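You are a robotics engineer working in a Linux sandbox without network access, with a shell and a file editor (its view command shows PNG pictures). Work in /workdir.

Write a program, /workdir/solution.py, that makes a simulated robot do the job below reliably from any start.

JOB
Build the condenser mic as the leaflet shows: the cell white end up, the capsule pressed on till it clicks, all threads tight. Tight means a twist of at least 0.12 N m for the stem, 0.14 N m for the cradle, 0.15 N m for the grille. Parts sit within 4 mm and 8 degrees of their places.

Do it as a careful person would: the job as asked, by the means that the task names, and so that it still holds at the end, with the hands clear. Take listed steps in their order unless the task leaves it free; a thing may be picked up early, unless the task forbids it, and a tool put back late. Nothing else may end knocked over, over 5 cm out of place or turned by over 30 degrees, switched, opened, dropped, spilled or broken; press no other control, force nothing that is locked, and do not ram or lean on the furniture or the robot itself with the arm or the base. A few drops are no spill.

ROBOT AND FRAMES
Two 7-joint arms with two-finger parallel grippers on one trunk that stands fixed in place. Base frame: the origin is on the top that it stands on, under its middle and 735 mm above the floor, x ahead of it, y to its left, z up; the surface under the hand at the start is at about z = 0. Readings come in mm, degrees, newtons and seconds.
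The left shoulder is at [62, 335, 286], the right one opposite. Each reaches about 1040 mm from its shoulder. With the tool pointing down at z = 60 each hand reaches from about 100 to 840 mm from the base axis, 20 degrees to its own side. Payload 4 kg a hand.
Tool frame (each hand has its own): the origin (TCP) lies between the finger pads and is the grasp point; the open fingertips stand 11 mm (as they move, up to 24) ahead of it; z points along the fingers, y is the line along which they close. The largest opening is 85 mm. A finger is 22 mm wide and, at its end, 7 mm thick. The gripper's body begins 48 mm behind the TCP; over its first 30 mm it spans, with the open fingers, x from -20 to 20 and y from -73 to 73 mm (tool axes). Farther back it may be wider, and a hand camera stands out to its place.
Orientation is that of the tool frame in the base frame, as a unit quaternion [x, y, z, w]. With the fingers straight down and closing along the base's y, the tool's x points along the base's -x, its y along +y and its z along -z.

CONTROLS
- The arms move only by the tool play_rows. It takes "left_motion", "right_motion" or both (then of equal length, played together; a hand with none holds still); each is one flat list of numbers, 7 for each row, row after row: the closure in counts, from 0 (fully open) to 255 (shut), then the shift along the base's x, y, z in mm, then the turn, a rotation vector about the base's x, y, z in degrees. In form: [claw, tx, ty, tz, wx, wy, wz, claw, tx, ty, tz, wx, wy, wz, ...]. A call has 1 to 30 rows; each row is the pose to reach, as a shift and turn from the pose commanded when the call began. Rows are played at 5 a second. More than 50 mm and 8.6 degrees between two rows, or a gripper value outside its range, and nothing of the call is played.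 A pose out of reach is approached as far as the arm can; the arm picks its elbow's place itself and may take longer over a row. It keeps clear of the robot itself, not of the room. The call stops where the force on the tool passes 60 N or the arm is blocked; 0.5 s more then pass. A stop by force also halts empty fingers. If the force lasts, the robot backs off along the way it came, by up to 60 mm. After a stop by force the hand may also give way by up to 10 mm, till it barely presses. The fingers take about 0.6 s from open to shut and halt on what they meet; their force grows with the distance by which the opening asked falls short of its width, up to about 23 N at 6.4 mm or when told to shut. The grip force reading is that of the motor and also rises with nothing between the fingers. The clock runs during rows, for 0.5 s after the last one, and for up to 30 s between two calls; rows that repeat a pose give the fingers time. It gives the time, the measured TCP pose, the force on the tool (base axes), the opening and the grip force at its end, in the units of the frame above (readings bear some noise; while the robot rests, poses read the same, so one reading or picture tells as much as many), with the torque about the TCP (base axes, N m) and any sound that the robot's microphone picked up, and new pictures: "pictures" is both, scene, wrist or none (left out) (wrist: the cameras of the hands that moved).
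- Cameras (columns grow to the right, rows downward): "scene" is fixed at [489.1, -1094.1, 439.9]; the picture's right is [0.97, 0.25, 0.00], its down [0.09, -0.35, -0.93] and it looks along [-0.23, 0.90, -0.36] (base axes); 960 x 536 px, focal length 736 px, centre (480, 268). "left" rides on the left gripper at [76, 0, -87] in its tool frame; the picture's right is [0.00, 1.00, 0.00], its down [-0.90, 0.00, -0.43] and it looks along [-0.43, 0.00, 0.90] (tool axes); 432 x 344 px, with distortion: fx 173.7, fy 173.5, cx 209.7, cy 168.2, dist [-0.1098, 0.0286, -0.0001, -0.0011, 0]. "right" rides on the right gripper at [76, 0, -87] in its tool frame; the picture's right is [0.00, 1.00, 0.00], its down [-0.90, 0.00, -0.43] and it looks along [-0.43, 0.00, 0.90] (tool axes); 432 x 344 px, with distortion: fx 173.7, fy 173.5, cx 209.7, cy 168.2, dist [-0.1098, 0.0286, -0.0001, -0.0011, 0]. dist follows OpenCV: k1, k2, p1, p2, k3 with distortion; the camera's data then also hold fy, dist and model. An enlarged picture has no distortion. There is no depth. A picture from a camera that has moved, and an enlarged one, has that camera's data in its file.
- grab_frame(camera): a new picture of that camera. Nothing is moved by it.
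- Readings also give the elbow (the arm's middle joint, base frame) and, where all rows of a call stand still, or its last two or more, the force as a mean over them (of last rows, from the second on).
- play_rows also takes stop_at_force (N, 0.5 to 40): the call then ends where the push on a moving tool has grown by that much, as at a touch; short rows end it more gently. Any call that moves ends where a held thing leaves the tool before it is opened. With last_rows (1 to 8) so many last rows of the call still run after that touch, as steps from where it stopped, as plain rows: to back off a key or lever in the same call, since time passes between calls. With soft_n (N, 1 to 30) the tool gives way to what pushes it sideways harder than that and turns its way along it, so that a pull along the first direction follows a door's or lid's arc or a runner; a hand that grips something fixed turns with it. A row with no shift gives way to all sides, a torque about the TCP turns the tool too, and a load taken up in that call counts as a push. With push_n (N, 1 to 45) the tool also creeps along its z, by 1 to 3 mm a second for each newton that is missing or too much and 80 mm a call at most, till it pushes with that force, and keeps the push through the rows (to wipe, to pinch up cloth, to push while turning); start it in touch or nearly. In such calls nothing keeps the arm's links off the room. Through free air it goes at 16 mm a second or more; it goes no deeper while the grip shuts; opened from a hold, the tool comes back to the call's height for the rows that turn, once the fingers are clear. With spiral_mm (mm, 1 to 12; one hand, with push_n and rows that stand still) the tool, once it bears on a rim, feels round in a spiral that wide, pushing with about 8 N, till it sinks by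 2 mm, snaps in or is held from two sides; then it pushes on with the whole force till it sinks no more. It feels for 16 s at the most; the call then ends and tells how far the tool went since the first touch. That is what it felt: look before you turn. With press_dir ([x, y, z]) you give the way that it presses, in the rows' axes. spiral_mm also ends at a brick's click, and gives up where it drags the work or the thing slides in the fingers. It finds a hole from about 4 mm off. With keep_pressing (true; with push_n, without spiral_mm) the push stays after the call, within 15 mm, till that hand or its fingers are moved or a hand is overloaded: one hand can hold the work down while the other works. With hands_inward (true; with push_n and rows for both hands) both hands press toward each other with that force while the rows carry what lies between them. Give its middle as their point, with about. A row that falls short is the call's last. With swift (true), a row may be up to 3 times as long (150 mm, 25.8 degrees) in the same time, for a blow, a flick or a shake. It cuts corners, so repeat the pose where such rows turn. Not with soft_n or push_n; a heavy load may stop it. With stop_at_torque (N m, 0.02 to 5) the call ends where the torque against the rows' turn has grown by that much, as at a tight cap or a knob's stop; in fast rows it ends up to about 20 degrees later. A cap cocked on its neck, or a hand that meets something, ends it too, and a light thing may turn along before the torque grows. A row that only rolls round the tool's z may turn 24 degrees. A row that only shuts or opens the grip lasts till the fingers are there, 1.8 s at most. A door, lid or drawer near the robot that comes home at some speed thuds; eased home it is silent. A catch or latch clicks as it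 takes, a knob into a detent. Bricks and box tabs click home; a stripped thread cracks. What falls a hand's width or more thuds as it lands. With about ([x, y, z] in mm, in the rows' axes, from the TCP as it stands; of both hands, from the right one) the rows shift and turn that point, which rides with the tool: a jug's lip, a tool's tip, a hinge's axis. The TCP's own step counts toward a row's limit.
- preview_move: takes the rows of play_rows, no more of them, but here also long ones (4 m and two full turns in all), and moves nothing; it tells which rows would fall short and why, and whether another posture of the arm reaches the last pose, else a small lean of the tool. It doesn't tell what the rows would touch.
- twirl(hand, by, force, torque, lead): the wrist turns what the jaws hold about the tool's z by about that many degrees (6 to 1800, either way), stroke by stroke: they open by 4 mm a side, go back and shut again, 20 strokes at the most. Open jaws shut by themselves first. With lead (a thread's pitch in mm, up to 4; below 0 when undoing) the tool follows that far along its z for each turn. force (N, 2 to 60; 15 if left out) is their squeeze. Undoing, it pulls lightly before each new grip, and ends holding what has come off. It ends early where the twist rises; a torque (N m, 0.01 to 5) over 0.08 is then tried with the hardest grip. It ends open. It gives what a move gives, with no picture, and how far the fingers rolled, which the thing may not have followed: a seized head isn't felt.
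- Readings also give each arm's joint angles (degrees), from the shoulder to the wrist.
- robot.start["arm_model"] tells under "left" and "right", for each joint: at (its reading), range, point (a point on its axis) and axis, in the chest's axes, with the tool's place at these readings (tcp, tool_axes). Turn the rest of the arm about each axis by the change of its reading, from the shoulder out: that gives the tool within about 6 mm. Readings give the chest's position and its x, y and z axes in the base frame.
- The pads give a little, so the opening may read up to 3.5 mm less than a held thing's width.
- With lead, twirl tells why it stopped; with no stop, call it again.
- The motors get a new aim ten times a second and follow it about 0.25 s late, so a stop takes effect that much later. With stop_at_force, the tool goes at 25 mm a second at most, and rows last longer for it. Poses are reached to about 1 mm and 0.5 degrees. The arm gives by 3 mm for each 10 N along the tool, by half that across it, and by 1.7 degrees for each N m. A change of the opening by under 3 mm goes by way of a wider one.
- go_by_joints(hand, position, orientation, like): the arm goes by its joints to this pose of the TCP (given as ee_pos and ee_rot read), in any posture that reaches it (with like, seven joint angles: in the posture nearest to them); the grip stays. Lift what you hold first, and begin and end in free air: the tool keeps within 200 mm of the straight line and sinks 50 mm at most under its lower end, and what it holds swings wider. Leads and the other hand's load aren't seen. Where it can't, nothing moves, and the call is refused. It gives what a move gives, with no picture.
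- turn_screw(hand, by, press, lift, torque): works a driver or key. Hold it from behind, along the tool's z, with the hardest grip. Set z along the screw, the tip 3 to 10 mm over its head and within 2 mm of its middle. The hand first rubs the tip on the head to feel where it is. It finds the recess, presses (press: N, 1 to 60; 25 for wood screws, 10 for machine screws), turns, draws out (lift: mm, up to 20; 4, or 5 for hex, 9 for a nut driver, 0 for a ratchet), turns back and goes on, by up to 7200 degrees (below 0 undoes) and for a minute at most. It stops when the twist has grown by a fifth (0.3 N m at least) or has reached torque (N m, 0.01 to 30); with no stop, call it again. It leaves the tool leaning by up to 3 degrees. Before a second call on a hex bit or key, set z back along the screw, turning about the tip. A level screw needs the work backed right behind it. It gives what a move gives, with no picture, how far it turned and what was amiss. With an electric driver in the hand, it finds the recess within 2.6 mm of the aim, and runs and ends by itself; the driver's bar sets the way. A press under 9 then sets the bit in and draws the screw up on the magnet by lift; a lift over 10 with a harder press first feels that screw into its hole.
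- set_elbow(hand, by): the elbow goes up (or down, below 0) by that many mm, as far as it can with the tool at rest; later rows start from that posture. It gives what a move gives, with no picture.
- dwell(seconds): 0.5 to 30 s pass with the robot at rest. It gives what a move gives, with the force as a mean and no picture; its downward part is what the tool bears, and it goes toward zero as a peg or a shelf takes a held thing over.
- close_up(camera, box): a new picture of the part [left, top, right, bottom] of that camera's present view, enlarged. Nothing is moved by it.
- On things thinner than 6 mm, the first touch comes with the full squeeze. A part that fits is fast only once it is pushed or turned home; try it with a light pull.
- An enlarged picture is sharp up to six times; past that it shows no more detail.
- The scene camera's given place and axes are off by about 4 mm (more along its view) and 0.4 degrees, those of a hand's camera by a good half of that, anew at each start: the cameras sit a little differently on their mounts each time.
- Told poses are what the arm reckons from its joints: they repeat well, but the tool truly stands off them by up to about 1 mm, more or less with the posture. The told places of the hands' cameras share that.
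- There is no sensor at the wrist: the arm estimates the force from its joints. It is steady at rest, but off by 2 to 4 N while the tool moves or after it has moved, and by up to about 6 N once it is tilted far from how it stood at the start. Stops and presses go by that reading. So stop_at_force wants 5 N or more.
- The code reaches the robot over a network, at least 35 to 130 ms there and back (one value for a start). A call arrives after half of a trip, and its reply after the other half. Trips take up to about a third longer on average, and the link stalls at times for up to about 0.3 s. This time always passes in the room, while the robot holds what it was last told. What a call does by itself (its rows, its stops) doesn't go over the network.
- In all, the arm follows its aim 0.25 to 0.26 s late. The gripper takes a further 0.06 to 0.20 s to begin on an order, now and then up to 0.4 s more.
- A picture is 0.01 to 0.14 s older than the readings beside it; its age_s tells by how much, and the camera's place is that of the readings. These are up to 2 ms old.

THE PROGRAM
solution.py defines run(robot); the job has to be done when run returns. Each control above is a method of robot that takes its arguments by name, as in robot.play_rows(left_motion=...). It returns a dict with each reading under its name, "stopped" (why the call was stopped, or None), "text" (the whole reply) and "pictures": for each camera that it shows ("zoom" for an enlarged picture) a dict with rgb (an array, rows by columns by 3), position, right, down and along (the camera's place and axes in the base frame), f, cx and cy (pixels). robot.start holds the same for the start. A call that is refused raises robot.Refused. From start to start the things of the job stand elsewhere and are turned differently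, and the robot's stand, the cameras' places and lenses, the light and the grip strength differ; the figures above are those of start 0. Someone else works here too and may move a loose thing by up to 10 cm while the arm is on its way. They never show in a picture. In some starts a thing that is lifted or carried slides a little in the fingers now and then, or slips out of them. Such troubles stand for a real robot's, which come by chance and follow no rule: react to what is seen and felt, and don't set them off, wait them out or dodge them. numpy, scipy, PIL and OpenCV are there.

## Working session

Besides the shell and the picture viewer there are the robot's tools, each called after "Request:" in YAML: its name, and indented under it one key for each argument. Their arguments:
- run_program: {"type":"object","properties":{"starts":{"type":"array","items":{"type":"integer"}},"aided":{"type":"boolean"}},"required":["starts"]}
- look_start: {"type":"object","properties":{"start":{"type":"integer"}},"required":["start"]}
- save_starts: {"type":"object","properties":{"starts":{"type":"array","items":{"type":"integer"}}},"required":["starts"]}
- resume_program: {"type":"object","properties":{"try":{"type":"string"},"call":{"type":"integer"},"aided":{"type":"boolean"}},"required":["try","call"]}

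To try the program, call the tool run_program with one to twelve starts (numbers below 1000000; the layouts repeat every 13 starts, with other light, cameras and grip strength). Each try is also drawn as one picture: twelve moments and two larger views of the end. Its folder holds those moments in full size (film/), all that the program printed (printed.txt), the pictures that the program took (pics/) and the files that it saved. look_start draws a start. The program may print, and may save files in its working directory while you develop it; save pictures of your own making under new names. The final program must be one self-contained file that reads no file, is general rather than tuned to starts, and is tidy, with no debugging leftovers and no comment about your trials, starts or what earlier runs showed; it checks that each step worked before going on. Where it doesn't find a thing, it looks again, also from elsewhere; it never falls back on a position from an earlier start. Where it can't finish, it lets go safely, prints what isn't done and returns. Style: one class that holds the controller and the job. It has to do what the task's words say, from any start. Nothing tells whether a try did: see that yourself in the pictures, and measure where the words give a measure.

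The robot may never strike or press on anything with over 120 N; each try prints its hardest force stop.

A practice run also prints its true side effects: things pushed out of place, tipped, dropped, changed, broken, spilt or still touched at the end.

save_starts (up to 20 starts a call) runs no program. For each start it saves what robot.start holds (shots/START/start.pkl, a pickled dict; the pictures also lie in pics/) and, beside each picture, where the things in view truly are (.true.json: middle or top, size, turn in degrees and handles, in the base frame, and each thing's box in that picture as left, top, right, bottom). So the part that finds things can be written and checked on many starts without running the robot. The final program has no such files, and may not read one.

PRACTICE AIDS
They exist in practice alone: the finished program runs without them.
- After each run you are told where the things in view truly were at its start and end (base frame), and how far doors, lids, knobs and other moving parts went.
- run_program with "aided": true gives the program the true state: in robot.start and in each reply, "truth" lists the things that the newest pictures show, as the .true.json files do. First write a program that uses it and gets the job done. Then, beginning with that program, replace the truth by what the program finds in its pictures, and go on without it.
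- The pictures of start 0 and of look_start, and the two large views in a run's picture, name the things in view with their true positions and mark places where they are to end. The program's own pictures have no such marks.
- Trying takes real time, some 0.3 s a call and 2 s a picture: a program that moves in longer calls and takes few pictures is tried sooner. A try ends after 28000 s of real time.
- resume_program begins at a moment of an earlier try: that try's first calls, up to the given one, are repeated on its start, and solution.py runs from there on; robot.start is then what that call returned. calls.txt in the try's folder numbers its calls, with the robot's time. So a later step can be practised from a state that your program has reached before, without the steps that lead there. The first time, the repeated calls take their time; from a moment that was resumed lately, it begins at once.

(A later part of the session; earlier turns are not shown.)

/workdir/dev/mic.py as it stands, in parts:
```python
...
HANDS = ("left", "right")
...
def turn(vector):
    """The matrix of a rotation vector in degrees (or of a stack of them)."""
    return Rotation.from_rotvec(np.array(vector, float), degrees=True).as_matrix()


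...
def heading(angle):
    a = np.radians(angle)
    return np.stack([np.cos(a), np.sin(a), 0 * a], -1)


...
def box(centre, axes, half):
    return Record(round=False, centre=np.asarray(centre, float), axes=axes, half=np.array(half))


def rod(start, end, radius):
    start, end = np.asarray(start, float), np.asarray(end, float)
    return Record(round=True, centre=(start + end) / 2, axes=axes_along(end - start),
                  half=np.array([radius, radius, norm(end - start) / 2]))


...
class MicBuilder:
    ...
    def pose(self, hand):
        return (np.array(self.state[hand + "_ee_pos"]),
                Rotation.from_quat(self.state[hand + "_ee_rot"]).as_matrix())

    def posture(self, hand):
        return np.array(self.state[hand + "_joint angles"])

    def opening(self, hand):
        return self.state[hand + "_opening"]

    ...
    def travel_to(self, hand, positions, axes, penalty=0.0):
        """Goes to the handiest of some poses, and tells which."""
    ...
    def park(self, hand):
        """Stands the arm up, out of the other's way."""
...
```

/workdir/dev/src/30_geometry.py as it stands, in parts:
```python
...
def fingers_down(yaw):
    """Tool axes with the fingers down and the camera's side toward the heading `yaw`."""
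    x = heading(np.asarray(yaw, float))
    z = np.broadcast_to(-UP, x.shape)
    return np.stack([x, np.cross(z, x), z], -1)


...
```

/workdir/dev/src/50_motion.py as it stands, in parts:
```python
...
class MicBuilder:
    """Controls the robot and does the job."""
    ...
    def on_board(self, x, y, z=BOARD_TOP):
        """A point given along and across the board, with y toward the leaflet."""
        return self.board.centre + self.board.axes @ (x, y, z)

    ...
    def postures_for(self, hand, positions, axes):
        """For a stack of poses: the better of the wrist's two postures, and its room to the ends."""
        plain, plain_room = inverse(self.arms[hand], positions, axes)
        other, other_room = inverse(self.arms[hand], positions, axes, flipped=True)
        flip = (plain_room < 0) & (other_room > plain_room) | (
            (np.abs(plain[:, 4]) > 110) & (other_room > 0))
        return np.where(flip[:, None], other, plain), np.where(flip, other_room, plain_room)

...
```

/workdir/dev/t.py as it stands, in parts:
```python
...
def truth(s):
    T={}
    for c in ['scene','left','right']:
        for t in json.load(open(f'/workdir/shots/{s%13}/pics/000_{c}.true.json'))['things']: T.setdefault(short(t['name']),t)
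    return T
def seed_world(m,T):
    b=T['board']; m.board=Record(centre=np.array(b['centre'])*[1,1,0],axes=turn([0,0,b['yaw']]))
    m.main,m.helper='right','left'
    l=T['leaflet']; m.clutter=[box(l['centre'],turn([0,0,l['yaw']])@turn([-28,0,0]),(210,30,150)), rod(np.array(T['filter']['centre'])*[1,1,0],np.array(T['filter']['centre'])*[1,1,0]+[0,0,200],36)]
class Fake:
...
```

```bash
cd /workdir/dev; cat src/10_head.py src/20_kit.py src/30_geometry.py src/40_shapes.py
```

```text
"""Builds the condenser microphone that the leaflet shows.

One hand does the assembly and finds everything with its own camera: the known shapes of the
parts are fitted to the edges and colours in its pictures. A part that lies, leans or can't be
taken from straight above is first stood up on a free spot. The other hand fetches what the first
can't reach and holds the body while the grille is tightened.

Lengths are in mm, angles in degrees, forces in N, twists in N m.
"""
import heapq
from types import SimpleNamespace as Record

import cv2
import numpy as np
from scipy import ndimage
from scipy.spatial.transform import Rotation

HANDS = ("left", "right")
UP = np.array([0.0, 0.0, 1.0])
OPEN = 85.1

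# ---------------------------------------------------------------------------------------------
# The kit. A round thing is an outline of (radius, height, finish up to the next corner), from the
# middle of its underside round to the middle of its top.
# ---------------------------------------------------------------------------------------------
OUTLINES = {
    "stem": [(0, 12, "hole"), (4.8, 12, "hole"), (4.8, 0, "steel"), (10.4, 0, "steel"),
             (10.4, 12, "steel"), (9.4, 12, "steel"), (9.4, 40, "steel"), (3.8, 40, "steel"),
             (3.8, 49, "steel"), (0, 49, None)],
    "cradle": [(4, 11, "hole"), (4, 0, "black"), (26.8, 0, "black"), (26.8, 36, "black"),
               (21.5, 36, "black"), (21.5, 11, "black"), (4, 11, None)],
    "body": [(0, 0, "brass"), (21, 0, "brass"), (21, 70, "brass"), (16.5, 70, "gold"),
             (16.5, 81, "gold"), (7.6, 81, "hole"), (7.6, 40, "hole"), (0, 40, None)],
    "cell": [(0, 0, "steel"), (7.1, 0, "green"), (7.1, 36, "white"), (7.1, 49.5, "white"),
             (0, 49.5, None)],
    "capsule": [(0, 10, "hole"), (7.5, 10, "hole"), (7.5, 0, "white"), (12.5, 0, "white"),
                (12.5, 9.5, "gold"), (12.9, 9.5, "gold"), (12.9, 19, "gold"), (0, 19, None)],
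    "ring": [(17, 0, "red"), (21.4, 0, "red"), (21.4, 4, "red"), (17, 4, "red"), (17, 0, None)],
    "grille": [(0, 40, "hole"), (16.8, 40, "hole"), (16.8, 0, "steel"), (21.3, 0, "steel"),
               (21.3, 9, "steel"), (20.8, 9, "mesh"), (20.8, 45, "steel"), (17.5, 48.5, "steel"),
               (0, 49, None)],
    "foot": [(0, 0, "black"), (64, 0, "black"), (64, 14, "black"), (12, 14, "black"),
             (12, 18, "black"), (4.7, 18, "steel"), (4.7, 30, "steel"), (0, 30, None)],
}
BOARD_HALF = np.array([280.0, 90.0])
BOARD_TOP = 9.0
WALL = 430.0  # nothing reaches farther behind the board's middle line than this

# ---------------------------------------------------------------------------------------------
# Geometry
# ---------------------------------------------------------------------------------------------
def norm(v):
    return np.linalg.norm(v, axis=-1)


def unit(v):
    v = np.asarray(v, float)
    return v / np.maximum(norm(v), 1e-9)[..., None]


def turn(vector):
    """The matrix of a rotation vector in degrees (or of a stack of them)."""
    return Rotation.from_rotvec(np.array(vector, float), degrees=True).as_matrix()


def turn_between(start, end):
    """The rotation vector that takes the axes `start` to the axes `end`."""
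    return Rotation.from_matrix(end @ start.T).as_rotvec(degrees=True)


def angle_between(a, b):
    return np.degrees(np.arccos(np.clip(np.sum(unit(a) * unit(b), -1), -1, 1)))


def heading(angle):
    a = np.radians(angle)
    return np.stack([np.cos(a), np.sin(a), 0 * a], -1)


def axes_along(z):
    """Some axes (as columns) whose third is z."""
    z = unit(z)
    helper = np.where(np.abs(z[..., :1]) < 0.9, [1.0, 0, 0], [0, 1.0, 0])
    y = unit(np.cross(z, helper))
    return np.stack([np.cross(y, z), y, z], -1)


def fingers_down(yaw):
    """Tool axes with the fingers down and the camera's side toward the heading `yaw`."""
    x = heading(np.asarray(yaw, float))
    z = np.broadcast_to(-UP, x.shape)
    return np.stack([x, np.cross(z, x), z], -1)


def box(centre, axes, half):
    return Record(round=False, centre=np.asarray(centre, float), axes=axes, half=np.array(half))


def rod(start, end, radius):
    start, end = np.asarray(start, float), np.asarray(end, float)
    return Record(round=True, centre=(start + end) / 2, axes=axes_along(end - start),
                  half=np.array([radius, radius, norm(end - start) / 2]))


def distance(solid, points):
    """Signed distance of points from a box or a rod."""
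    local = (points - solid.centre) @ solid.axes
    if solid.round:
        excess = np.stack([np.hypot(local[..., 0], local[..., 1]), np.abs(local[..., 2])], -1)
        excess -= solid.half[1:]
    else:
        excess = np.abs(local) - solid.half
    return norm(np.maximum(excess, 0)) + np.minimum(excess.max(-1), 0)


def gap(solids, points, radii):
    """The least gap between the solids and a cloud of balls (last axis), for each cloud."""
    least = np.full(points.shape[:-2], 1e3)
    if least.size:
        flat = points.reshape(-1, 3)
        low, high = flat.min(0) - 120, flat.max(0) + 120
        for solid in solids:
            reach = np.abs(solid.axes) @ solid.half
            if np.all(solid.centre + reach > low) and np.all(solid.centre - reach < high):
                least = np.minimum(least, (distance(solid, points) - radii).min(-1))
    return least


def placed(points, position, axes):
    """Points given in a frame, for a pose of that frame or a stack of poses."""
    return np.asarray(position)[..., None, :] + points @ np.swapaxes(axes, -1, -2)


def tip_reach(opening):
    """How far the fingertips stand ahead of the TCP."""
    return np.sqrt(57.15 ** 2 - (opening / 2 - 5.5) ** 2) - 32.8


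def hand_balls(opening):
    """The gripper, its camera and the wrist as balls in the tool frame: x, y, z, radius."""
    y, tip = opening / 2, tip_reach(opening)
    finger = [(x, y + dy, tip, 0) for x in (-11, 0, 11) for dy in (0, 7)]
    finger += [(x, y + 3.5, tip - back, 3.5) for x in (-7.5, 0, 7.5) for back in (4, 11, 19, 28)]
    finger += [(x, y + 7, tip - back, 6.5) for x in (-5, 5) for back in (11, 20, 29, 37)]
    finger += [(x, y + dy, tip - back, 9) for x in (-6, 6) for dy, back in ((9, 44), (18, 47))]
    for t in (0, 0.33, 0.67, 1):
        outer = np.interp(t, (0, 1), (y + 26, 57)), np.interp(t, (0, 1), (tip - 50, -62 - 0.6 * y))
        inner = np.interp(t, (0, 1), (y + 7, 13)), np.interp(t, (0, 1), (tip - 44, -75))
        finger += [(x, *outer, 10) for x in (-6, 6)] + [(x, *inner, 7) for x in (-13, 13)]
    side = finger + [(0, 8, -68, 20), (0, 22, -86, 23), (-42, 7, -95, 16), (-42, 7, -111, 16),
                     (80, 6, -100, 22), (58, 28, -151, 23)]
    middle = [(50, 0, -118, 12), (58, 0, -151, 23), (0, 0, -125, 41), (0, 0, -155, 45)]
    middle += [(0, 0, z, 50) for z in (-190, -230, -270, -310)]
    return np.vstack([side, np.array(side) * [1, -1, 1, 1], middle])


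# ---------------------------------------------------------------------------------------------
# The arms
# ---------------------------------------------------------------------------------------------
def arm_from(model, chest, chest_axes):
    """An arm's joints and tool in the base frame, restated for all joints at zero."""
    arm = Record(points=np.array(model["point"]) @ chest_axes + chest,
                 axes=unit(np.array(model["axis"]) @ chest_axes),
                 tcp=np.array(model["tcp"]) @ chest_axes + chest,
                 tool=(np.array(model["tool_axes"]) @ chest_axes).T,
                 limits=np.array(model["range"]))
    arm.tcp, arm.tool, arm.points, arm.axes = forward(arm, -np.array(model["at"]))
    arm.signs = np.sign([arm.axes[i, 1 if i % 2 else 2] for i in range(7)])
    arm.shoulder = np.append(arm.points[0, :2], arm.points[1, 2])
    arm.lengths = np.diff([arm.points[1, 2], arm.points[3, 2], arm.points[5, 2], arm.tcp[2]])
    return arm


def forward(arm, angles):
    """TCP, tool axes, joint places and joint axes for a posture or a stack of postures."""
    angles = np.asarray(angles, float)
    rotation = np.broadcast_to(np.eye(3), angles.shape[:-1] + (3, 3))
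    shift = np.zeros(angles.shape[:-1] + (3,))
    points, axes = [], []
    for i, (point, axis) in enumerate(zip(arm.points, arm.axes)):
        points.append(rotation @ point + shift)
        axes.append(rotation @ axis)
        rotation = rotation @ turn(angles[..., i, None] * axis)
        shift = points[-1] - rotation @ point
    return rotation @ arm.tcp + shift, rotation @ arm.tool, np.stack(points, -2), np.stack(axes, -2)


def inverse(arm, positions, axes, flipped=False):
    """Elbow-up postures for a stack of tool poses, and how far each stays from the joints' ends."""
    upper, fore, hand = arm.lengths
    aim = np.array(positions, float)
    for _ in range(2):
        wrist = aim - hand * axes[:, :, 2] - arm.shoulder
        span = norm(wrist)
        bend = np.arccos(np.clip((span ** 2 - upper ** 2 - fore ** 2) / (2 * upper * fore), -1, 1))
        swing = np.arctan2(wrist[:, 1], wrist[:, 0])
        lean = (np.arctan2(norm(wrist[:, :2]), wrist[:, 2])
                - np.arctan2(fore * np.sin(bend), upper + fore * np.cos(bend)))
        forearm = Rotation.from_euler("ZY", np.c_[swing, lean + bend]).as_matrix()
        rest = np.swapaxes(forearm, 1, 2) @ axes @ arm.tool.T
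        way = -1 if flipped else 1
        roll = np.arctan2(way * rest[:, 1, 2], way * rest[:, 0, 2])
        pitch = way * np.arccos(np.clip(rest[:, 2, 2], -1, 1))
        twist = np.arctan2(way * rest[:, 2, 1], -way * rest[:, 2, 0])
        angles = np.degrees(np.c_[swing, lean, 0 * lean, bend, roll, pitch, twist]) * arm.signs
        aim += np.clip(positions - forward(arm, angles)[0], -20, 20)
    room = np.minimum(angles - arm.limits[:, 0], arm.limits[:, 1] - angles)
    return angles, (room - [10, 8, 0, 3, 15, 6, 20] - [0, 0, 0, 12, 0, 0, 0]
                    * (angles < 60)).min(1)


def link_balls(points):
    """Centres of balls along the upper arm and the forearm, from the joints' places."""
    t = np.linspace(0, 1, 7)[:, None]
    shoulder, elbow, wrist = (points[..., i, None, :] for i in (1, 3, 5))
    return np.concatenate([shoulder + t[2:] * (elbow - shoulder), elbow + t[1:] * (wrist - elbow)], -2)


TRUNK = [rod((0, 0, 0), (0, 0, 90), 50), box((-29, 0, 96), np.eye(3), (98, 36, 13)),
         rod((-15, 0, 100), (-245, 0, 1100), 30)]
LINK_RADIUS = 55.0


def solids_of(thing):
    o = np.array([c[:2] for c in OUTLINES[thing.name]])
    if thing.name == "foot":
        return [rod(thing.base, thing.base + 14 * UP, 64), rod(thing.base, thing.base + 40 * UP, 12)]
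    return [rod(thing.base, thing.base + o[:, 1].max() * thing.axis, o[:, 0].max())]


def balls_of(thing):
    pass
```

```bash
cd /workdir/dev; cat src/50_motion.py; cat build.sh; cat x.py; cat t.py; cat v.py
```

```text
class Setback(Exception):
    """A step went wrong in a way that a fresh look and another attempt may mend."""


class MicBuilder:
    """Controls the robot and does the job."""

    def __init__(self, robot):
        self.robot = robot
        self.state = dict(robot.start)
        chest, chest_axes = np.array(self.state["chest position"]), np.array(self.state["chest axes"])
        self.arms = {h: arm_from(robot.start["arm_model"][h], chest, chest_axes) for h in HANDS}
        self.aim = {h: self.pose(h) for h in HANDS}  # the commanded poses
        self.width = dict.fromkeys(HANDS, OPEN)  # the commanded openings
        self.load = dict.fromkeys(HANDS)  # what each hand holds, in its tool frame
        self.mount = {h: np.zeros(6) for h in HANDS}  # shift and turn of each camera on its mount
        self.random = np.random.default_rng(1)
        self.main = self.helper = self.board = None
        self.things = {}  # the kit's parts by name, as last seen
        self.clutter = []  # solids for all else in the room
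        self.sounds = []

    # -----------------------------------------------------------------------------------------
    # Readings and plain moves
    # -----------------------------------------------------------------------------------------
    def call(self, control, **arguments):
        reply = getattr(self.robot, control)(**arguments)
        self.state.update(reply)
        self.sounds += [line for line in reply["text"].splitlines() if line.startswith("heard")]
        return reply

    def pose(self, hand):
        return (np.array(self.state[hand + "_ee_pos"]),
                Rotation.from_quat(self.state[hand + "_ee_rot"]).as_matrix())

    def posture(self, hand):
        return np.array(self.state[hand + "_joint angles"])

    def opening(self, hand):
        return self.state[hand + "_opening"]

    def force(self, hand):
        return np.array(self.state[hand + "_wrist_force"])

    def shift(self, hand, by=(0, 0, 0), roll=(0, 0, 0), step=35.0, turn_step=8.0, rows=1, **options):
        """Shifts and turns the tool along a straight line. Tells whether it went all the way."""
        by, roll = np.array(by, float), np.array(roll, float)
        count = max(rows, int(np.ceil(max(norm(by) / step, norm(roll) / turn_step))))
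        claw = float(np.clip(3 * (OPEN - self.width[hand]), 0, 255))
        while count:
            now = min(count, 30)
            part_by, part_roll = by * now / count, roll * now / count
            motion = [float(value) for t in np.arange(1, now + 1) / now
                      for value in (claw, *(t * part_by), *(t * part_roll))]
            reply = self.call("play_rows", pictures="none", **{hand + "_motion": motion}, **options)
            if reply["stopped"] or "out of reach" in reply["text"] or "push_n" in options:
                self.aim[hand] = self.pose(hand)
                return "push_n" in options and not reply["stopped"]
            position, axes = self.aim[hand]
            self.aim[hand] = position + part_by, turn(part_roll) @ axes
            by, roll, count = by - part_by, roll - part_roll, count - now
        return True

    def glide(self, hand, position, axes=None, **options):
        """Goes straight to a pose. Tells whether it got there."""
        start, start_axes = self.aim[hand]
        roll = (0, 0, 0) if axes is None else turn_between(start_axes, axes)
        return self.shift(hand, position - start, roll, **options)

    def settle(self, hand, position, axes):
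        """Goes to a pose nearby in free air and takes out what the arm lags behind its aim."""
        self.glide(hand, position, axes, step=15)
        for _ in range(3):
            here, here_axes = self.pose(hand)
            roll = turn_between(here_axes, axes)
            if norm(position - here) < 0.3 and norm(roll) < 0.25:
                break
            self.shift(hand, np.clip(position - here, -2, 2), np.clip(roll, -1, 1))

    def grip(self, hand, width):
        self.width[hand] = float(np.clip(width, 0, OPEN))
        self.shift(hand)

    # -----------------------------------------------------------------------------------------
    # What is in the way
    # -----------------------------------------------------------------------------------------
    def on_board(self, x, y, z=BOARD_TOP):
        """A point given along and across the board, with y toward the leaflet."""
        return self.board.centre + self.board.axes @ (x, y, z)

    def ground(self, points):
        """The height of the table or the board under points."""
        local = np.abs((points - self.board.centre) @ self.board.axes)[..., :2]
        return np.where(np.all(local < BOARD_HALF, -1), BOARD_TOP, 0.0)

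    def floor(self):
        return [box((0, 0, -500), np.eye(3), (3000, 3000, 500)),
                box(self.board.centre, self.board.axes, (*BOARD_HALF, BOARD_TOP))]

    def arm_solids(self, hand, posture=None):
        position, axes, points, _ = forward(
            self.arms[hand], self.posture(hand) if posture is None else posture)
        return [rod(points[1], points[3] + 50 * unit(points[3] - points[1]), LINK_RADIUS),
                rod(points[3], points[5] + 50 * unit(points[5] - points[3]), LINK_RADIUS),
                rod(points[5], position - 140 * axes[:, 2], LINK_RADIUS),
                box(position + axes @ (22, 0, -72), axes, (78, 75, 98))]

    def robot_solids(self):
        return TRUNK + [rod(arm.shoulder * (1, 1, 0), arm.shoulder + 50 * UP, 52)
                        for arm in self.arms.values()]

    def obstacles(self, hand, without=(), other_arm=True):
        """All that the hand must keep clear of, but for the table and the board."""
        solids = self.robot_solids() + self.clutter
        solids.append(box(self.on_board(0, WALL + 500), self.board.axes, (3000, 500, 3000)))
        for name, thing in self.things.items():
            if name not in without:
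                solids += solids_of(thing)
        if other_arm:
            solids += self.arm_solids(HANDS[hand == "left"])
        return solids

    def carried_balls(self, hand, opening=None):
        balls = hand_balls(self.opening(hand) if opening is None else opening)
        return np.vstack([balls, balls_of(self.load[hand])]) if self.load[hand] else balls

    def postures_gap(self, hand, postures, solids, balls):
        """The least gap of the whole arm from the solids, and of the hand from its upper arm."""
        position, axes, points, _ = forward(self.arms[hand], postures)
        cloud = placed(balls[:, :3], position, axes)
        shoulder, upper = points[:, 1, None], (points[:, 3] - points[:, 1])[:, None]
        along = np.clip(np.sum((cloud - shoulder) * upper, -1) / np.sum(upper ** 2, -1), 0, 1)
        own = (norm(cloud - shoulder - along[..., None] * upper) - balls[:, 3]).min(1) - 45
        return np.minimum.reduce([own, gap(solids, cloud, balls[:, 3]),
                                  gap(solids, link_balls(points), LINK_RADIUS)])

    def postures_for(self, hand, positions, axes):
        """For a stack of poses: the better of the wrist's two postures, and its room to the ends."""
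        plain, plain_room = inverse(self.arms[hand], positions, axes)
        other, other_room = inverse(self.arms[hand], positions, axes, flipped=True)
        flip = (plain_room < 0) & (other_room > plain_room) | (
            (np.abs(plain[:, 4]) > 110) & (other_room > 0))
        return np.where(flip[:, None], other, plain), np.where(flip, other_room, plain_room)

    # -----------------------------------------------------------------------------------------
    # Long moves
    # -----------------------------------------------------------------------------------------
    def route(self, hand, goal):
        """Postures that lead to `goal` by straight runs of the joints, clear of everything."""
        arm, start = self.arms[hand], self.posture(hand)
        solids, balls = self.floor() + self.obstacles(hand), self.carried_balls(hand)
        ends = np.array([start, goal])
        end_gaps = self.postures_gap(hand, ends, solids, balls)

        def is_clear(a, b):
            count = int(np.abs(nodes[a] - nodes[b]).max() / 3) + 3
            run = np.linspace(nodes[a], nodes[b], count)
            wanted = 30.0
            for end, end_gap in zip(ends, end_gaps):
                wanted = np.minimum(wanted, end_gap - 3 + 0.7 * np.abs(run - end).max(1))
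            return np.all(self.postures_gap(hand, run, solids, balls) > wanted)

        nodes = ends
        for extra in (0, 40, 150):
            blend = self.random.random((extra, 7)) * 0.5 + self.random.choice([0, 0.25, 0.5], (extra, 1))
            more = start + blend * (goal - start) + self.random.normal(size=(extra, 7)) * (12, 12, 0, 18, 5, 18, 0)
            more[:, 1] -= self.random.random(extra) * 25
            nodes = np.vstack([nodes, np.clip(more, arm.limits[:, 0] + 8, arm.limits[:, 1] - 8)])
            nodes = np.vstack([ends, nodes[2:][self.postures_gap(hand, nodes, solids, balls)[2:] > 35]])
            cost = norm(nodes[:, None] - nodes) + 40
            queue, reached = [(cost[0, 1], 0.0, (0,))], set()
            while queue:
                _, so_far, path = heapq.heappop(queue)
                last = path[-1]
                if last in reached or (last and not is_clear(path[-2], last)):
                    continue
                if last == 1:
                    return nodes[list(path)]
                reached.add(last)
                for n in set(range(len(nodes))) - reached:
                    total = so_far + cost[last, n]
                    heapq.heappush(queue, (total + (n != 1) * cost[n, 1], total, path + (n,)))
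        raise Setback(f"no clear way for the {hand} arm")

    def travel(self, hand, goal, pose=None):
        """Takes the arm to a posture (and exactly to `pose`, if given) by its joints."""
        arm, route, stops = self.arms[hand], self.route(hand, goal), []
        for a, b in zip(route, route[1:]):
            track = forward(arm, np.linspace(a, b, 9))[0]
            off_line = track - np.linspace(track[0], track[-1], 9)
            bulge = max(norm(off_line).max() / 100, (track[[0, -1], 2].min() - track[:, 2].min()) / 20)
            stops += list(np.linspace(a, b, int(np.ceil(np.sqrt(max(bulge, 1)))) + 1)[1:])
        for i, stop in enumerate(stops):
            position, axes = pose if pose and i == len(stops) - 1 else forward(arm, stop)[:2]
            try:
                reply = self.call("go_by_joints", hand=hand, position=position.tolist(), like=stop.tolist(),
                                  orientation=Rotation.from_matrix(axes).as_quat().tolist())
            except self.robot.Refused as refusal:
                raise Setback(f"the {hand} arm can't go there: {refusal}") from None
            self.aim[hand] = (position, axes)
            if reply["stopped"]:
                self.aim[hand] = self.pose(hand)
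                raise Setback(f"the {hand} arm was stopped on its way: {reply['stopped']}")

    def travel_to(self, hand, positions, axes, penalty=0.0):
        """Goes to the handiest of some poses, and tells which."""
        positions = np.broadcast_to(positions, (len(axes), 3))
        postures, room = self.postures_for(hand, positions, axes)
        solids = self.floor() + self.obstacles(hand)
        free = self.postures_gap(hand, postures, solids, self.carried_balls(hand))
        cost = np.abs(postures - self.posture(hand)).max(1) + 3 * np.maximum(35 - free, 0) + penalty
        usable = [i for i in np.argsort(cost) if room[i] > 0 and free[i] > 8]
        if not usable:
            raise Setback(f"the {hand} arm finds no clear pose")
        best = usable[0]
        self.travel(hand, postures[best], (positions[best].copy(), axes[best]))
        return best

    def park(self, hand):
        """Stands the arm up, out of the other's way."""
        arm, posture = self.arms[hand], self.posture(hand)
        if self.pose(hand)[0][2] < 1000:
            toward = self.board.centre - arm.shoulder
            swing = np.degrees(np.arctan2(toward[1], toward[0]))
            upright = np.array([swing, -5, 0, 35, 0, 15, 0]) * arm.signs
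            upright[6] = np.clip(posture[6], -120, 120)
            self.travel(hand, upright)

#!/bin/bash
cd /workdir/dev; cat src/*.py > mic.py; python3 -c "import mic"
"""scratch library for experiments"""
import numpy as np, time, pickle, cv2
from scipy.spatial.transform import Rotation as Rot
from PIL import Image
np.set_printoptions(precision=2,suppress=True,linewidth=160)
def rv(v): return Rot.from_rotvec(np.radians(v)).as_matrix()
def down(yaw,tilt=0):
    """tool down; tool x (camera side) points to heading yaw; tilt>0 leans the tool's back away from the camera side (camera goes up)"""
    c,s=np.cos(np.radians(yaw)),np.sin(np.radians(yaw))
    R=np.array([[c,s,0],[s,-c,0],[0,0,-1.]]).T
    return R@rv([0,tilt,0])
class Arm:
    def __init__(s,m,chest):
        s.q0=np.array(m['at']); s.lim=np.array(m['range']); s.pt=np.array(m['point'])+chest; s.ax=np.array(m['axis']); s.ax/=np.linalg.norm(s.ax,axis=1)[:,None]
        s.tcp=np.array(m['tcp'])+chest; s.R0=np.array(m['tool_axes']).T
    def fk(s,q):
        R=np.eye(3); t=np.zeros(3); P=[];A=[]
        for i in range(7):
            P.append(R@s.pt[i]+t); A.append(R@s.ax[i])
            Q=rv(s.ax[i]*(q[i]-s.q0[i])); t=R@(s.pt[i]-Q@s.pt[i])+t; R=R@Q
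        return R@s.tcp+t,R@s.R0,np.array(P),np.array(A)
    def ik(s,p,R,q):
        q=np.array(q,float); q[2]=0; idx=[0,1,3,4,5,6]
        for it in range(200):
            pp,RR,P,A=s.fk(q)
            e=np.r_[(p-pp)/300,Rot.from_matrix(R@RR.T).as_rotvec()]
            if np.linalg.norm(e)<1e-4: break
            J=np.vstack([np.cross(A,pp-P).T/300,A.T])[:,idx]
            d=J.T@np.linalg.solve(J@J.T+1e-3*np.eye(6),e); d*=min(1,.3/np.abs(d).max())
            q[idx]+=np.degrees(d)
        q=(q+180)%360-180
        return q,np.linalg.norm(e)
class X:
    def __init__(s,robot):
        s.r=robot; s.s=dict(robot.start); s.claw={'left':0,'right':0}; s.n=0; s.truth={}; s.t0=time.time()
        am=robot.start.get('arm_model') or pickle.load(open('/workdir/shots/0/start.pkl','rb'))['arm_model']
        s.arm={h:Arm(am[h],np.array([0,0,285.7])) for h in ('left','right')}
        for h in s.claw:
            if s.s.get(h+'_grasp_force',0)>5: s.claw[h]=255
            elif h+'_opening' in s.s: s.claw[h]=s.counts(s.s[h+'_opening'])
        s.take(robot.start)
    def counts(s,w): return float(np.clip((85.2-w)/85.2*255*0.9,0,255))
    def take(s,r):
        s.n+=1
        s.s.update({k:v for k,v in r.items() if k not in('pictures',)})
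        for t in r.get('truth',[]): s.truth[t['name'].replace('microphone ','')]=t
        return r
    def pose(s,h): return np.array(s.s[h+'_ee_pos']),Rot.from_quat(s.s[h+'_ee_rot']).as_matrix()
    def q(s,h): return np.array(s.s[h+'_joint angles'])
    def show(s,h,tag,r=None):
        r=r or s.s
        extra=[l for l in r['text'].split('\n') if not l.startswith(('left_','right_','time_s','chest','left joints','right joints'))]
        print(f"#{s.n-1} {tag}: t={s.s['time_s']} rt={time.time()-s.t0:.0f} p={s.s[h+'_ee_pos']} F={s.s[h+'_wrist_force']} T={s.s[h+'_torque']} w={s.s[h+'_opening']} g={s.s[h+'_grasp_force']} q={np.round(s.q(h)).astype(int).tolist()} {extra}")
    def rel(s,h,d=(0,0,0),w=(0,0,0),claw=None,step=40,n=None,hold=0,**kw):
        if claw is not None: s.claw[h]=claw
        d=np.array(d,float); w=np.array(w,float)
        n=n or max(1,int(np.ceil(max(np.linalg.norm(d)/step,np.linalg.norm(w)/8))))
        rows=[]
        for i in list(range(1,n+1))+[n]*hold: rows+=[s.claw[h],*(d*i/n),*(w*i/n)]
        return s.take(s.r.play_rows(**{h+'_motion':[float(v) for v in rows]},pictures='none',**kw))
    def to(s,h,p,R=None,**kw):
        p0,R0=s.pose(h)
        w=np.zeros(3) if R is None else Rot.from_matrix(R@R0.T).as_rotvec(degrees=True)
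        return s.rel(h,np.array(p)-p0,w,**kw)
    def joints(s,h,p,R):
        p=np.array(p,float); a=s.arm[h]
        q=s.q(h).copy(); q[4]=0
        q,e=a.ik(p,R,q)
        r=s.take(s.r.go_by_joints(hand=h,position=p.tolist(),orientation=Rot.from_matrix(R).as_quat().tolist(),like=q.tolist()))
        print('   like',q,round(e,4))
        return r
    def grip(s,h,claw): return s.rel(h,claw=claw,n=1)
    def zoom(s,cam,P,size,name=None):
        """zoom on a point; size = mm across the picture height"""
        c=s.cam(cam); v=np.array(P)-c['position']; z=v@c['along']; x,y=v@c['right']/z,v@c['down']/z
        h=size/2/z*c['f']
        if cam!='scene':
            k=c['dist']; r2=x*x+y*y; g=1+k[0]*r2+k[1]*r2*r2; x*=g;y*=g
        u,v=c['cx']+c['f']*x,c['cy']+c['f']*y
        W,H=(960,536) if cam=='scene' else (432,344)
        b=[max(0,u-h),max(0,v-h),min(W,u+h),min(H,v+h)]
        r=s.take(s.r.close_up(camera=cam,box=[int(round(a)) for a in b]))
        z=r['pictures']['zoom']
        if name:
            z=dict(z); z['state']={k:v for k,v in s.s.items() if k not in('arm_model','text')}; z['cam']=cam
            pickle.dump(z,open(name+'.pkl','wb')); Image.fromarray(z['rgb']).save(name+'.png')
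        return z
    def cam(s,cam):
        if cam=='scene':
            if 'scene' not in s.r.start['pictures']:
                s.r.start['pictures']['scene']=s.take(s.r.grab_frame(camera='scene'))['pictures']['scene']
            return s.r.start['pictures']['scene']
        p,R=s.pose(cam)
        return dict(position=p+R@[76,0,-87],right=R[:,1],down=R@[-.9023,0,-.431],along=R@[-.431,0,.9023],f=173.7,cx=209.7,cy=168.2,dist=[-.1098,.0286])
def sheet(files,out,cols,crop=None,scale=1):
    I=[np.array(Image.open(f).convert('RGB')) if isinstance(f,str) else f for f in files]
    if crop: I=[i[:,max(0,(i.shape[1]-crop)//2):(i.shape[1]+crop)//2] for i in I]
    H=max(i.shape[0] for i in I); W=max(i.shape[1] for i in I)
    rows=-(-len(I)//cols); O=np.zeros((H*rows,W*cols,3),np.uint8)
    for k,i in enumerate(I): O[k//cols*H:k//cols*H+i.shape[0],k%cols*W:k%cols*W+i.shape[1]]=i
    if scale!=1: O=cv2.resize(O,None,fx=scale,fy=scale,interpolation=cv2.INTER_AREA if scale<1 else cv2.INTER_CUBIC)
    Image.fromarray(O).save(out)
"""offline helpers"""
import sys,json,pickle,glob,time; sys.path.insert(0,'/workdir/dev')
import numpy as np, cv2
from PIL import Image
from x import sheet
import mic
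from mic import *
np.set_printoptions(precision=2,suppress=True,linewidth=170)
NAME={'trim ring':'ring','pop filter':'filter'}
def short(n): n=n.replace('microphone ',''); return NAME.get(n,n)
def truth(s):
    T={}
    for c in ['scene','left','right']:
        for t in json.load(open(f'/workdir/shots/{s%13}/pics/000_{c}.true.json'))['things']: T.setdefault(short(t['name']),t)
    return T
def seed_world(m,T):
    b=T['board']; m.board=Record(centre=np.array(b['centre'])*[1,1,0],axes=turn([0,0,b['yaw']]))
    m.main,m.helper='right','left'
    l=T['leaflet']; m.clutter=[box(l['centre'],turn([0,0,l['yaw']])@turn([-28,0,0]),(210,30,150)), rod(np.array(T['filter']['centre'])*[1,1,0],np.array(T['filter']['centre'])*[1,1,0]+[0,0,200],36)]
class Fake:
    class Refused(Exception): pass
    def __init__(s,n): s.start=pickle.load(open(f'/workdir/shots/{n}/start.pkl','rb'))
    def go_by_joints(s,hand,position,orientation,like):
        print('   go',hand,np.round(position),np.round(like))
        return {'stopped':None,'text':'',hand+'_ee_pos':position,hand+'_ee_rot':orientation,hand+'_joint angles':like}
from x import *
def proj(c,P):
    v=np.asarray(P,float)-c['position']; z=v@c['along']
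    return np.stack([c['cx']+c['f']*(v@c['right'])/z,c['cy']+c['f']*(v@c['down'])/z],-1)
def line(im,c,a,b,col,k=1):
    p=proj(c,[a,b])*k; cv2.line(im,tuple(np.round(p[0]*16).astype(int)),tuple(np.round(p[1]*16).astype(int)),col,1,cv2.LINE_AA,4)
```

```bash
cd /workdir; ls runs runs/005* runs/010* runs/011* runs/012* runs/015* | head -150; cat shots/9/pics/000_right.true.json | head -c 2500
```

```text
runs:
002_start6
003_start9
004_start9
005_start9
006_start9
007_start9
008_start9
009_start9
010_start9
011_start9
012_start9
013_start9
014_start9
015_start8

runs/005_start9:
calls.txt
film
film.png
pics
printed.txt
s_body.pkl
s_body.png
s_caps.pkl
s_caps.png
s_cell.pkl
s_cell.png
s_crad.pkl
s_crad.png
s_foot.pkl
s_foot.png
s_gril.pkl
s_gril.png
s_grip.pkl
s_grip.png
s_pop.pkl
s_pop.png
s_stem.pkl
s_stem.png
s_touch.pkl
s_touch.png
s_trim.pkl
s_trim.png
solution.py
w_held.pkl
w_held.png
w_over.pkl
w_over.png
w_stem.pkl
w_stem.png

runs/010_start9:
calls.txt
film
film.png
pics
printed.txt
s_body.pkl
s_body.png
solution.py
w_held.pkl
w_held.png

runs/011_start9:
calls.txt
film
film.png
pics
printed.txt
s_caps.pkl
s_caps.png
s_cell.pkl
s_cell.png
s_cell2.pkl
s_cell2.png
solution.py
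w_caps.pkl
w_caps.png
w_cell.pkl
w_cell.png

runs/012_start9:
calls.txt
film
film.png
pics
printed.txt
s_grille.pkl
s_grille.png
s_ring.pkl
s_ring.png
s_ring0.pkl
s_ring0.png
solution.py
w_grille.pkl
w_grille.png
w_ring.pkl
w_ring.png

runs/015_start8:
calls.txt
film
film.png
g_x16.pkl
g_x16.png
g_x50.pkl
g_x50.png
g_x85.pkl
g_x85.png
g_y.pkl
g_y.png
pics
printed.txt
solution.py
t_1.pkl
t_1.png
t_2.pkl
t_2.png
{"time_s": 0.0, "things": [{"name": "microphone body", "centre": [315.0, -105.0, 50.0], "size": [42.0, 42.0, 81.0], "yaw": 55.0, "tilt": 0, "foot_top_z": [9.0, 90.0], "box": [362, 80, 419, 105]}, {"name": "microphone cell", "centre": [465.0, -572.0, 25.0], "size": [14.0, 14.0, 50.0], "yaw": 124.0, "tilt": 0, "foot_top_z": [0.0, 51.0], "box": [167, 148, 178, 161]}, {"name": "trim ring", "centre": [477.0, -435.0, 19.0], "size": [43.0, 43.0, 4.0], "yaw": -135.0, "tilt": 0, "foot_top_z": [17.0, 21.0], "box": [221, 150, 238, 166]}, {"name": "pop filter", "centre": [523.0, -353.0, 104.0], "size": [72.0, 8.0, 190.0], "yaw": -45.0, "tilt": 0, "foot_top_z": [9.0, 199.0], "box": [258, 175, 298, 229]}, {"name": "stem", "centre": [441.0, -314.0, 34.0], "size": [21.0, 21.0, 49.0], "yaw": 24.0, "tilt": 0, "foot_top_z": [9.0, 58.0], "box": [274, 139, 288, 152]}, {"name": "cradle", "centre": [143.0, -61.0, 27.0], "size": [54.0, 54.0, 36.0], "yaw": 29.0, "tilt": 0, "foot_top_z": [9.0, 45.0], "box": [422, -22, 449, 7]}, {"name": "capsule", "centre": [240.0, -128.0, 19.0], "size": [26.0, 26.0, 19.0], "yaw": 162.0, "tilt": 0, "foot_top_z": [9.0, 28.0], "box": [368, 44, 390, 62]}, {"name": "grille", "centre": [236.0, -317.0, 25.0], "size": [43.0, 43.0, 49.0], "yaw": -139.0, "tilt": 0, "foot_top_z": [0.0, 49.0], "box": [277, 30, 310, 61]}, {"name": "microphone leaflet", "centre": [520.0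, -97.0, 133.0], "size": [420.0, 193.0, 265.0], "yaw": -46.0, "tilt": 0, "foot_top_z": [0.0, 265.0], "box": [267, 86, 441, 317]}, {"name": "microphone foot", "centre": [336.0, -230.0, 29.0], "size": [128.0, 128.0, 39.0], "yaw": -45.0, "tilt": 0, "foot_top_z": [9.0, 48.0], "box": [291, 67, 352, 129]}, {"name": "microphone board", "centre": [336.0, -230.0, 18.0], "size": [560.0, 180.0, 35.0], "yaw": -45.0, "tilt": 0, "foot_top_z": [0.0, 35.0], "box": [207, -22, 449, 196]}]}
```

View /workdir/start0/pics/000_scene.png

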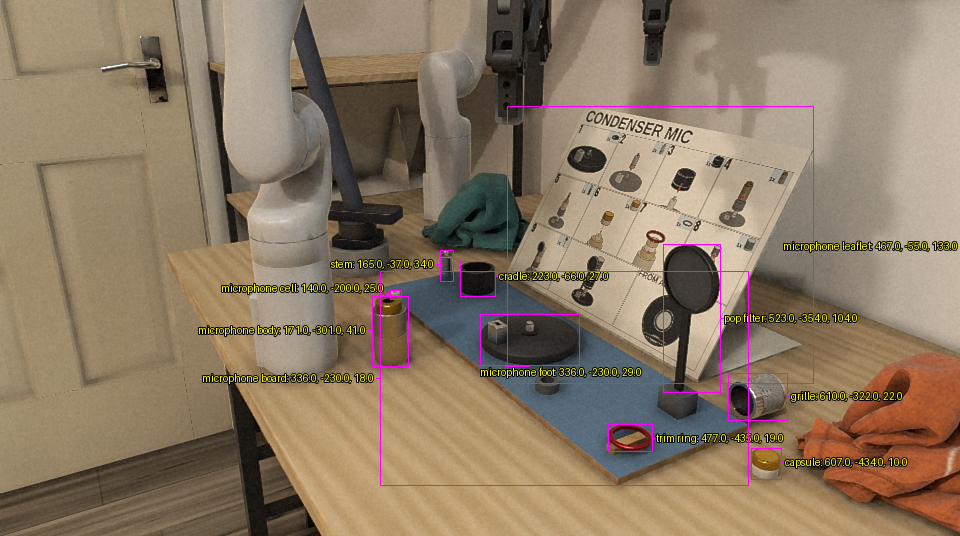

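```bash
cd /workdir/dev; python3 - <<'E'
from t import *
s=pickle.load(open('/workdir/shots/9/start.pkl','rb'))
print(s.keys()); 
for c,p in s['pictures'].items(): print(c,{k:(v if k!='rgb' else v.shape) for k,v in p.items()})
z=pickle.load(open('/workdir/runs/005_start9/w_stem.pkl','rb')); print({k:(v if k not in('rgb','state') else 0) for k,v in z.items()}); print(z['state']['right_ee_pos'],z['state']['right_ee_rot'])
m=MicBuilder(Fake(9)); seed_world(m,truth(9))
for h in HANDS:
  for x in (-190,0,190):
    yaws=np.arange(0,360,45.); P=np.tile(m.on_board(x,-30,340),(8,1))
    q,room=m.postures_for(h,P,fingers_down(yaws)); print(h,x,np.round(q[:,6]),np.round(room), np.round(q[0,:6]))
E
```

```text
dict_keys(['stopped', 'text', 'time_s', 'left_ee_pos', 'left_ee_rot', 'left_wrist_force', 'left_torque', 'left_opening', 'left_grasp_force', 'left_joint angles', 'left_elbow', 'right_ee_pos', 'right_ee_rot', 'right_wrist_force', 'right_torque', 'right_opening', 'right_grasp_force', 'right_joint angles', 'right_elbow', 'chest position', 'chest axes', 'pictures', 'arm_model'])
scene {'position': array([  485.9, -1034.7,   448.5]), 'right': array([0.98, 0.21, 0.  ]), 'down': array([ 0.09, -0.43, -0.9 ]), 'along': array([-0.19,  0.88, -0.44]), 'f': 693.6, 'cx': 480.0, 'cy': 268.0, 'age_s': 0.112, 'rgb': (536, 960, 3)}
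right {'position': array([ 317.3, -482.6,  414.7]), 'right': array([-0.,  1.,  0.]), 'down': array([0.9 , 0.  , 0.43]), 'along': array([ 0.43,  0.  , -0.9 ]), 'f': 173.7, 'cx': 209.7, 'cy': 168.2, 'fy': 173.5, 'dist': array([-0.11,  0.03, -0.  , -0.  ,  0.  ]), 'model': 'radial', 'age_s': 0.132, 'rgb': (344, 432, 3)}
left {'position': array([465.6, -55.7, 372.8]), 'right': array([-0.,  1., -0.]), 'down': array([0.9 , 0.  , 0.43]), 'along': array([ 0.43, -0.  , -0.9 ]), 'f': 173.7, 'cx': 209.7, 'cy': 168.2, 'fy': 173.5, 'dist': array([-0.11,  0.03, -0.  , -0.  ,  0.  ]), 'model': 'radial', 'age_s': 0.113, 'rgb': (344, 432, 3)}
{'position': array([ 388.1, -369.2,  177.5]), 'right': array([-0.71,  0.71, -0.  ]), 'down': array([0.64, 0.64, 0.43]), 'along': array([ 0.31,  0.3 , -0.9 ]), 'f': 784.9, 'cx': 211.9, 'cy': 137.6, 'age_s': 0.125, 'rgb': 0, 'state': 0, 'cam': 'right'}
[441.3, -314.7, 90.1] [-0.381, 0.925, -0.001, 0.0]
left -190 [ -75. -120. -165.  150.  105.   60.   15.  -30.] [ 26.  26. -10.   5.  26.  26.  26.  26.] [75. 21.  0. 74.  0. 85.]
left 0 [ -66. -111. -156.  159.  114.   69.   24.  -21.] [-6. -5. -5. -5. -6. -6. -6. -6.] [ 66.  55.   0.  11.   0. 113.]
left 190 [ -61. -106. -151.  164.  119.   74.   29.  -16.] [-17. -17. -17. -17. -17. -17. -17. -17.] [ 61.  65.   0.   0.   0. 115.]
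right -190 [ -60.  -15.   30.   75.  120.  165. -150. -105.] [ 31.  31.  31.  31.  31. -10.   5.  30.] [ 60.  -9.   0. 108.   0.  80.]
right 0 [ -17.   28.   73.  118.  163. -152. -107.  -62.] [31. 31. 31. 31. -8.  3. 31. 31.] [ 17.  -6.   0. 106.   0.  80.]
right 190 [   8.   53.   98.  143. -172. -127.  -82.  -37.] [ 30.  30.  30.  12. -17.  28.  30.  30.] [-8. 11. -0. 88.  0. 81.]
```

```bash
cd /workdir/dev; cat > col.py <<'E'
"""data collection"""
import sys,pickle,time; sys.path.insert(0,'/workdir/dev')
from mic import *
np.set_printoptions(precision=2,suppress=True,linewidth=170)
NAME={'trim ring':'ring','pop filter':'filter'}
def short(n): n=n.replace('microphone ',''); return NAME.get(n,n)
class C(MicBuilder):
    def __init__(s,robot):
        super().__init__(robot); s.T={}; s.take(robot.start); s.data=[]; s.t0=time.time(); s.lens={}
        for h in HANDS:
            p=robot.start['pictures'][h]; P,A=s.pose(h)
            s.lens[h]=Record(offset=(p['position']-P)@A,axes=A.T@np.array([p['right'],p['down'],p['along']]).T,f=p['f'],cx=p['cx'],cy=p['cy'],dist=p['dist'])
    def take(s,r):
        for t in r.get('truth',[]): s.T[short(t['name'])]=t
    def call(s,c,**k):
        r=super().call(c,**k); s.take(r); return r
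    def log(s,*a): print(f"[t={s.state['time_s']:.0f} rt={time.time()-s.t0:.0f}]",*a)
    def pixel(s,h,pt):
        P,A=s.pose(h); L=s.lens[h]; v=((np.array(pt)-P)@A-L.offset)@L.axes; xy=v[:2]/v[2]; r2=xy@xy
        return (L.cx,L.cy)+L.f*xy*(1+L.dist[0]*r2+L.dist[1]*r2*r2)
    def shot(s,h,uv,zoom,tag):
        half=np.array([216,172])/zoom; c=np.clip(uv,half,(432,344)-half)
        r=s.call('close_up',camera=h,box=[int(round(a)) for a in (*(c-half),*(c+half))])
        z=dict(r['pictures']['zoom']); z.update(tag=tag,hand=h,tool=s.pose(h),opening=s.opening(h),truth=dict(s.T),q=s.posture(h)); s.data.append(z); return z
    def frame(s,h,tag):
        z=dict(s.call('grab_frame',camera=h)['pictures'][h]); z.update(tag=tag,hand=h,tool=s.pose(h),opening=s.opening(h),truth=dict(s.T),q=s.posture(h)); s.data.append(z)
    def look(s,h,pt,zoom,tag): return s.shot(h,s.pixel(h,pt),zoom,tag)
    def world(s):
        T=s.T; b=T['board']; s.board=Record(centre=np.array(b['centre'])*[1,1,0],axes=turn([0,0,b['yaw']]))
        s.main,s.helper='right','left'
        l=T['leaflet']; f=np.array(T['filter']['centre'])*[1,1,0]
        s.clutter=[box(l['centre'],turn([0,0,l['yaw']])@turn([-28,0,0]),(210,30,150)), rod(f,f+[0,0,200],36)]
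        s.yaw=b['yaw']
    def save(s): pickle.dump(dict(data=s.data,start=s.robot.start,truth=s.T),open('data.pkl','wb'))
def collect(robot):
    m=C(robot); h='right'
    try:
        if len([k for k in m.T if k in('board','leaflet','filter')])<3: m.log('truth',list(m.T))
        m.world()
        for hh in HANDS:
            P,A=m.pose(hh)
            for y in (-1,1): m.look(hh,P+A@[0,y*45,0],5,'finger')
        m.park('left'); m.log('parked')
        for x in (190,0,-190):
            yaws=m.yaw+90+np.array([0,-20,20,-40,40.])
            P=np.array([m.on_board(x,y,z) for y,z in((-20,330),(20,350),(-60,330),(60,400)) for _ in yaws])
            try: i=m.travel_to(h,P,fingers_down(np.tile(yaws,4)),penalty=np.arange(20)*100.)
            except Setback as e: m.log('survey',x,e); continue
            m.frame(h,'survey_full')
            for v in (55,160):
                for u in (72,210,348): m.shot(h,np.array([u,v]),3,'survey')
            m.log('survey',x,i)
        foot=m.on_board(0,0,25)
        for k,dy in enumerate((-90,0,90,180)):
            try: m.travel_to(h,m.on_board(0,0,110),fingers_down([m.yaw+dy]))
            except Setback as e: m.log('foot',dy,e); continue
            m.look(h,foot,1.6,'foot_wide'); m.look(h,foot,6,'foot_stud'); m.look(h,m.on_board(0,-50,40),6,'foot_socket'); m.log('foot',dy,m.posture(h))
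        names=[n for n in('stem','cradle','body','cell','capsule','grille','ring','filter') if n in m.T]
        names.sort(key=lambda n:(np.array(m.T[n]['centre'])@m.board.axes)[0])
        for n in names:
            t=m.T[n]; c=np.array(t['centre']); top=t['foot_top_z'][1]
            A=[];pen=[]
            for tilt in (0,20,35,50):
                for lean in (range(0,360,45) if tilt else [0]):
                    for yaw in range(0,360,30):
                        A.append(turn(tilt*heading(float(lean)))@fingers_down(yaw)); pen.append(tilt*8)
            A=np.array(A); aim=c*[1,1,0]+[0,0,top]
            P=aim-A[:,:,2]*90
            try: i=m.travel_to(h,P,A,penalty=np.array(pen,float))
            except Setback as e: m.log(n,e); continue
            c=np.array(m.T[n]['centre'])
            if n=='filter': c=c+[0,0,50]
            m.look(h,c,2,'wide_'+n); m.look(h,c,3 if n=='filter' else 5,'near_'+n); m.log(n,pen[i]/8,m.posture(h),m.T[n]['centre'])
    finally: m.save()
E
cat > /workdir/solution.py <<'E'
import sys; sys.path.insert(0,'/workdir/dev')
from col import collect
def run(robot): collect(robot)
E
```

```text
(no output)
```

Request:
run_program:
  starts: [0]
  aided: true

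```text
start 0: the program ran to its end; ended at 77 s after 76 calls; force stops 0; side effects: none; picture: runs/016_start0/film.png
truly, at the start (base frame, mm): microphone body middle [171.0, -301.0, 41.0], turned -145.0 degrees; microphone cell middle [140.0, -200.0, 25.0], turned -123.0 degrees; trim ring middle [477.0, -435.0, 19.0], turned -135.0 degrees; pop filter middle [523.0, -354.0, 104.0], turned -45.0 degrees; stem middle [165.0, -37.0, 34.0], turned 38.0 degrees; cradle middle [223.0, -66.0, 27.0], turned -161.0 degrees; capsule middle [607.0, -434.0, 10.0], turned 37.0 degrees; grille middle [610.0, -322.0, 22.0], turned -50.0 degrees; microphone leaflet middle [467.0, -55.0, 133.0], turned -45.0 degrees; microphone foot middle [336.0, -230.0, 29.0], turned -45.0 degrees; microphone board middle [336.0, -230.0, 18.0], turned -45.0 degrees
truly, at the end (base frame, mm): microphone body middle [171.0, -301.0, 41.0], turned -145.0 degrees; microphone cell middle [140.0, -200.0, 25.0], turned -123.0 degrees; trim ring middle [477.0, -435.0, 19.0], turned -135.0 degrees; pop filter middle [523.0, -354.0, 104.0], turned -45.0 degrees; stem middle [165.0, -37.0, 34.0], turned 38.0 degrees; cradle middle [223.0, -66.0, 27.0], turned -161.0 degrees; capsule middle [607.0, -434.0, 10.0], turned 37.0 degrees; grille middle [610.0, -322.0, 22.0], turned -50.0 degrees; orange band t-shirt middle [754.0, -408.0, 36.0], its own corners (two of the hem, then the upper outer ends) [[811.0, -352.0, 2.0], [767.0, -410.0, 2.0], [656.0, -376.0, 1.0], [852.0, -428.0, 1.0]], the middle of its top edge [687.0, -457.0, 5.0], 19% lying open; microphone leaflet middle [467.0, -55.0, 133.0], turned -45.0 degrees; microphone board middle [336.0, -230.0, 18.0],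 turned -45.0 degrees; microphone foot middle [336.0, -230.0, 29.0], turned -45.0 degrees
[t=6 rt=13] parked
[t=17 rt=33] survey 190 0
[t=19 rt=39] survey 0 0
[t=22 rt=48] survey -190 0
[t=31 rt=58] foot -90 [  21.2   17.7    2.2  130.5   -1.5   31.9 -153. ]
[t=37 rt=69] foot 0 [ 18.3  17.8  -1.8 130.5   1.3  31.7 -66.1]
[t=44 rt=79] foot 90 [ 18.7  17.7  -1.2 130.4   0.7  32.   24.7]
[t=50 rt=88] foot 180 [ 16.7  17.8  -3.3 130.5   1.6  31.7 113.7]
[t=54 rt=96] stem 0.0 [ 67.9  14.4  -2.4 124.4   0.8  41.2  79.1] [165.0, -37.0, 34.0]
[t=56 rt=100] cradle 0.0 [ 57.   15.9  -1.  125.6   0.2  38.5  91.8] [223.0, -66.0, 27.0]
[t=58 rt=105] cell 20.0 [ 70.2  15.1  -3.4 132.4   8.2  51.9 100.1] [140.0, -200.0, 25.0]
[t=60 rt=109] body 20.0 [ 32.8   6.6   2.1 135.2   5.5  57.7 115.6] [171.0, -301.0, 41.0]
[t=65 rt=115] filter 0.0 [-3.3 22.4 -0.1 81.7  0.  76.1 63.2] [523.0, -354.0, 104.0]
[t=72 rt=123] ring 20.0 [-32.   28.5   0.2 117.1 -35.3  35.1  31.3] [477.0, -435.0, 19.0]
[t=77 rt=131] grille 0.0 [ 0.1 41.1 -1.1 78.8  0.7 59.9 28.8] [610.0, -322.0, 22.0]
[t=77 rt=131] capsule no clear way for the right arm
```

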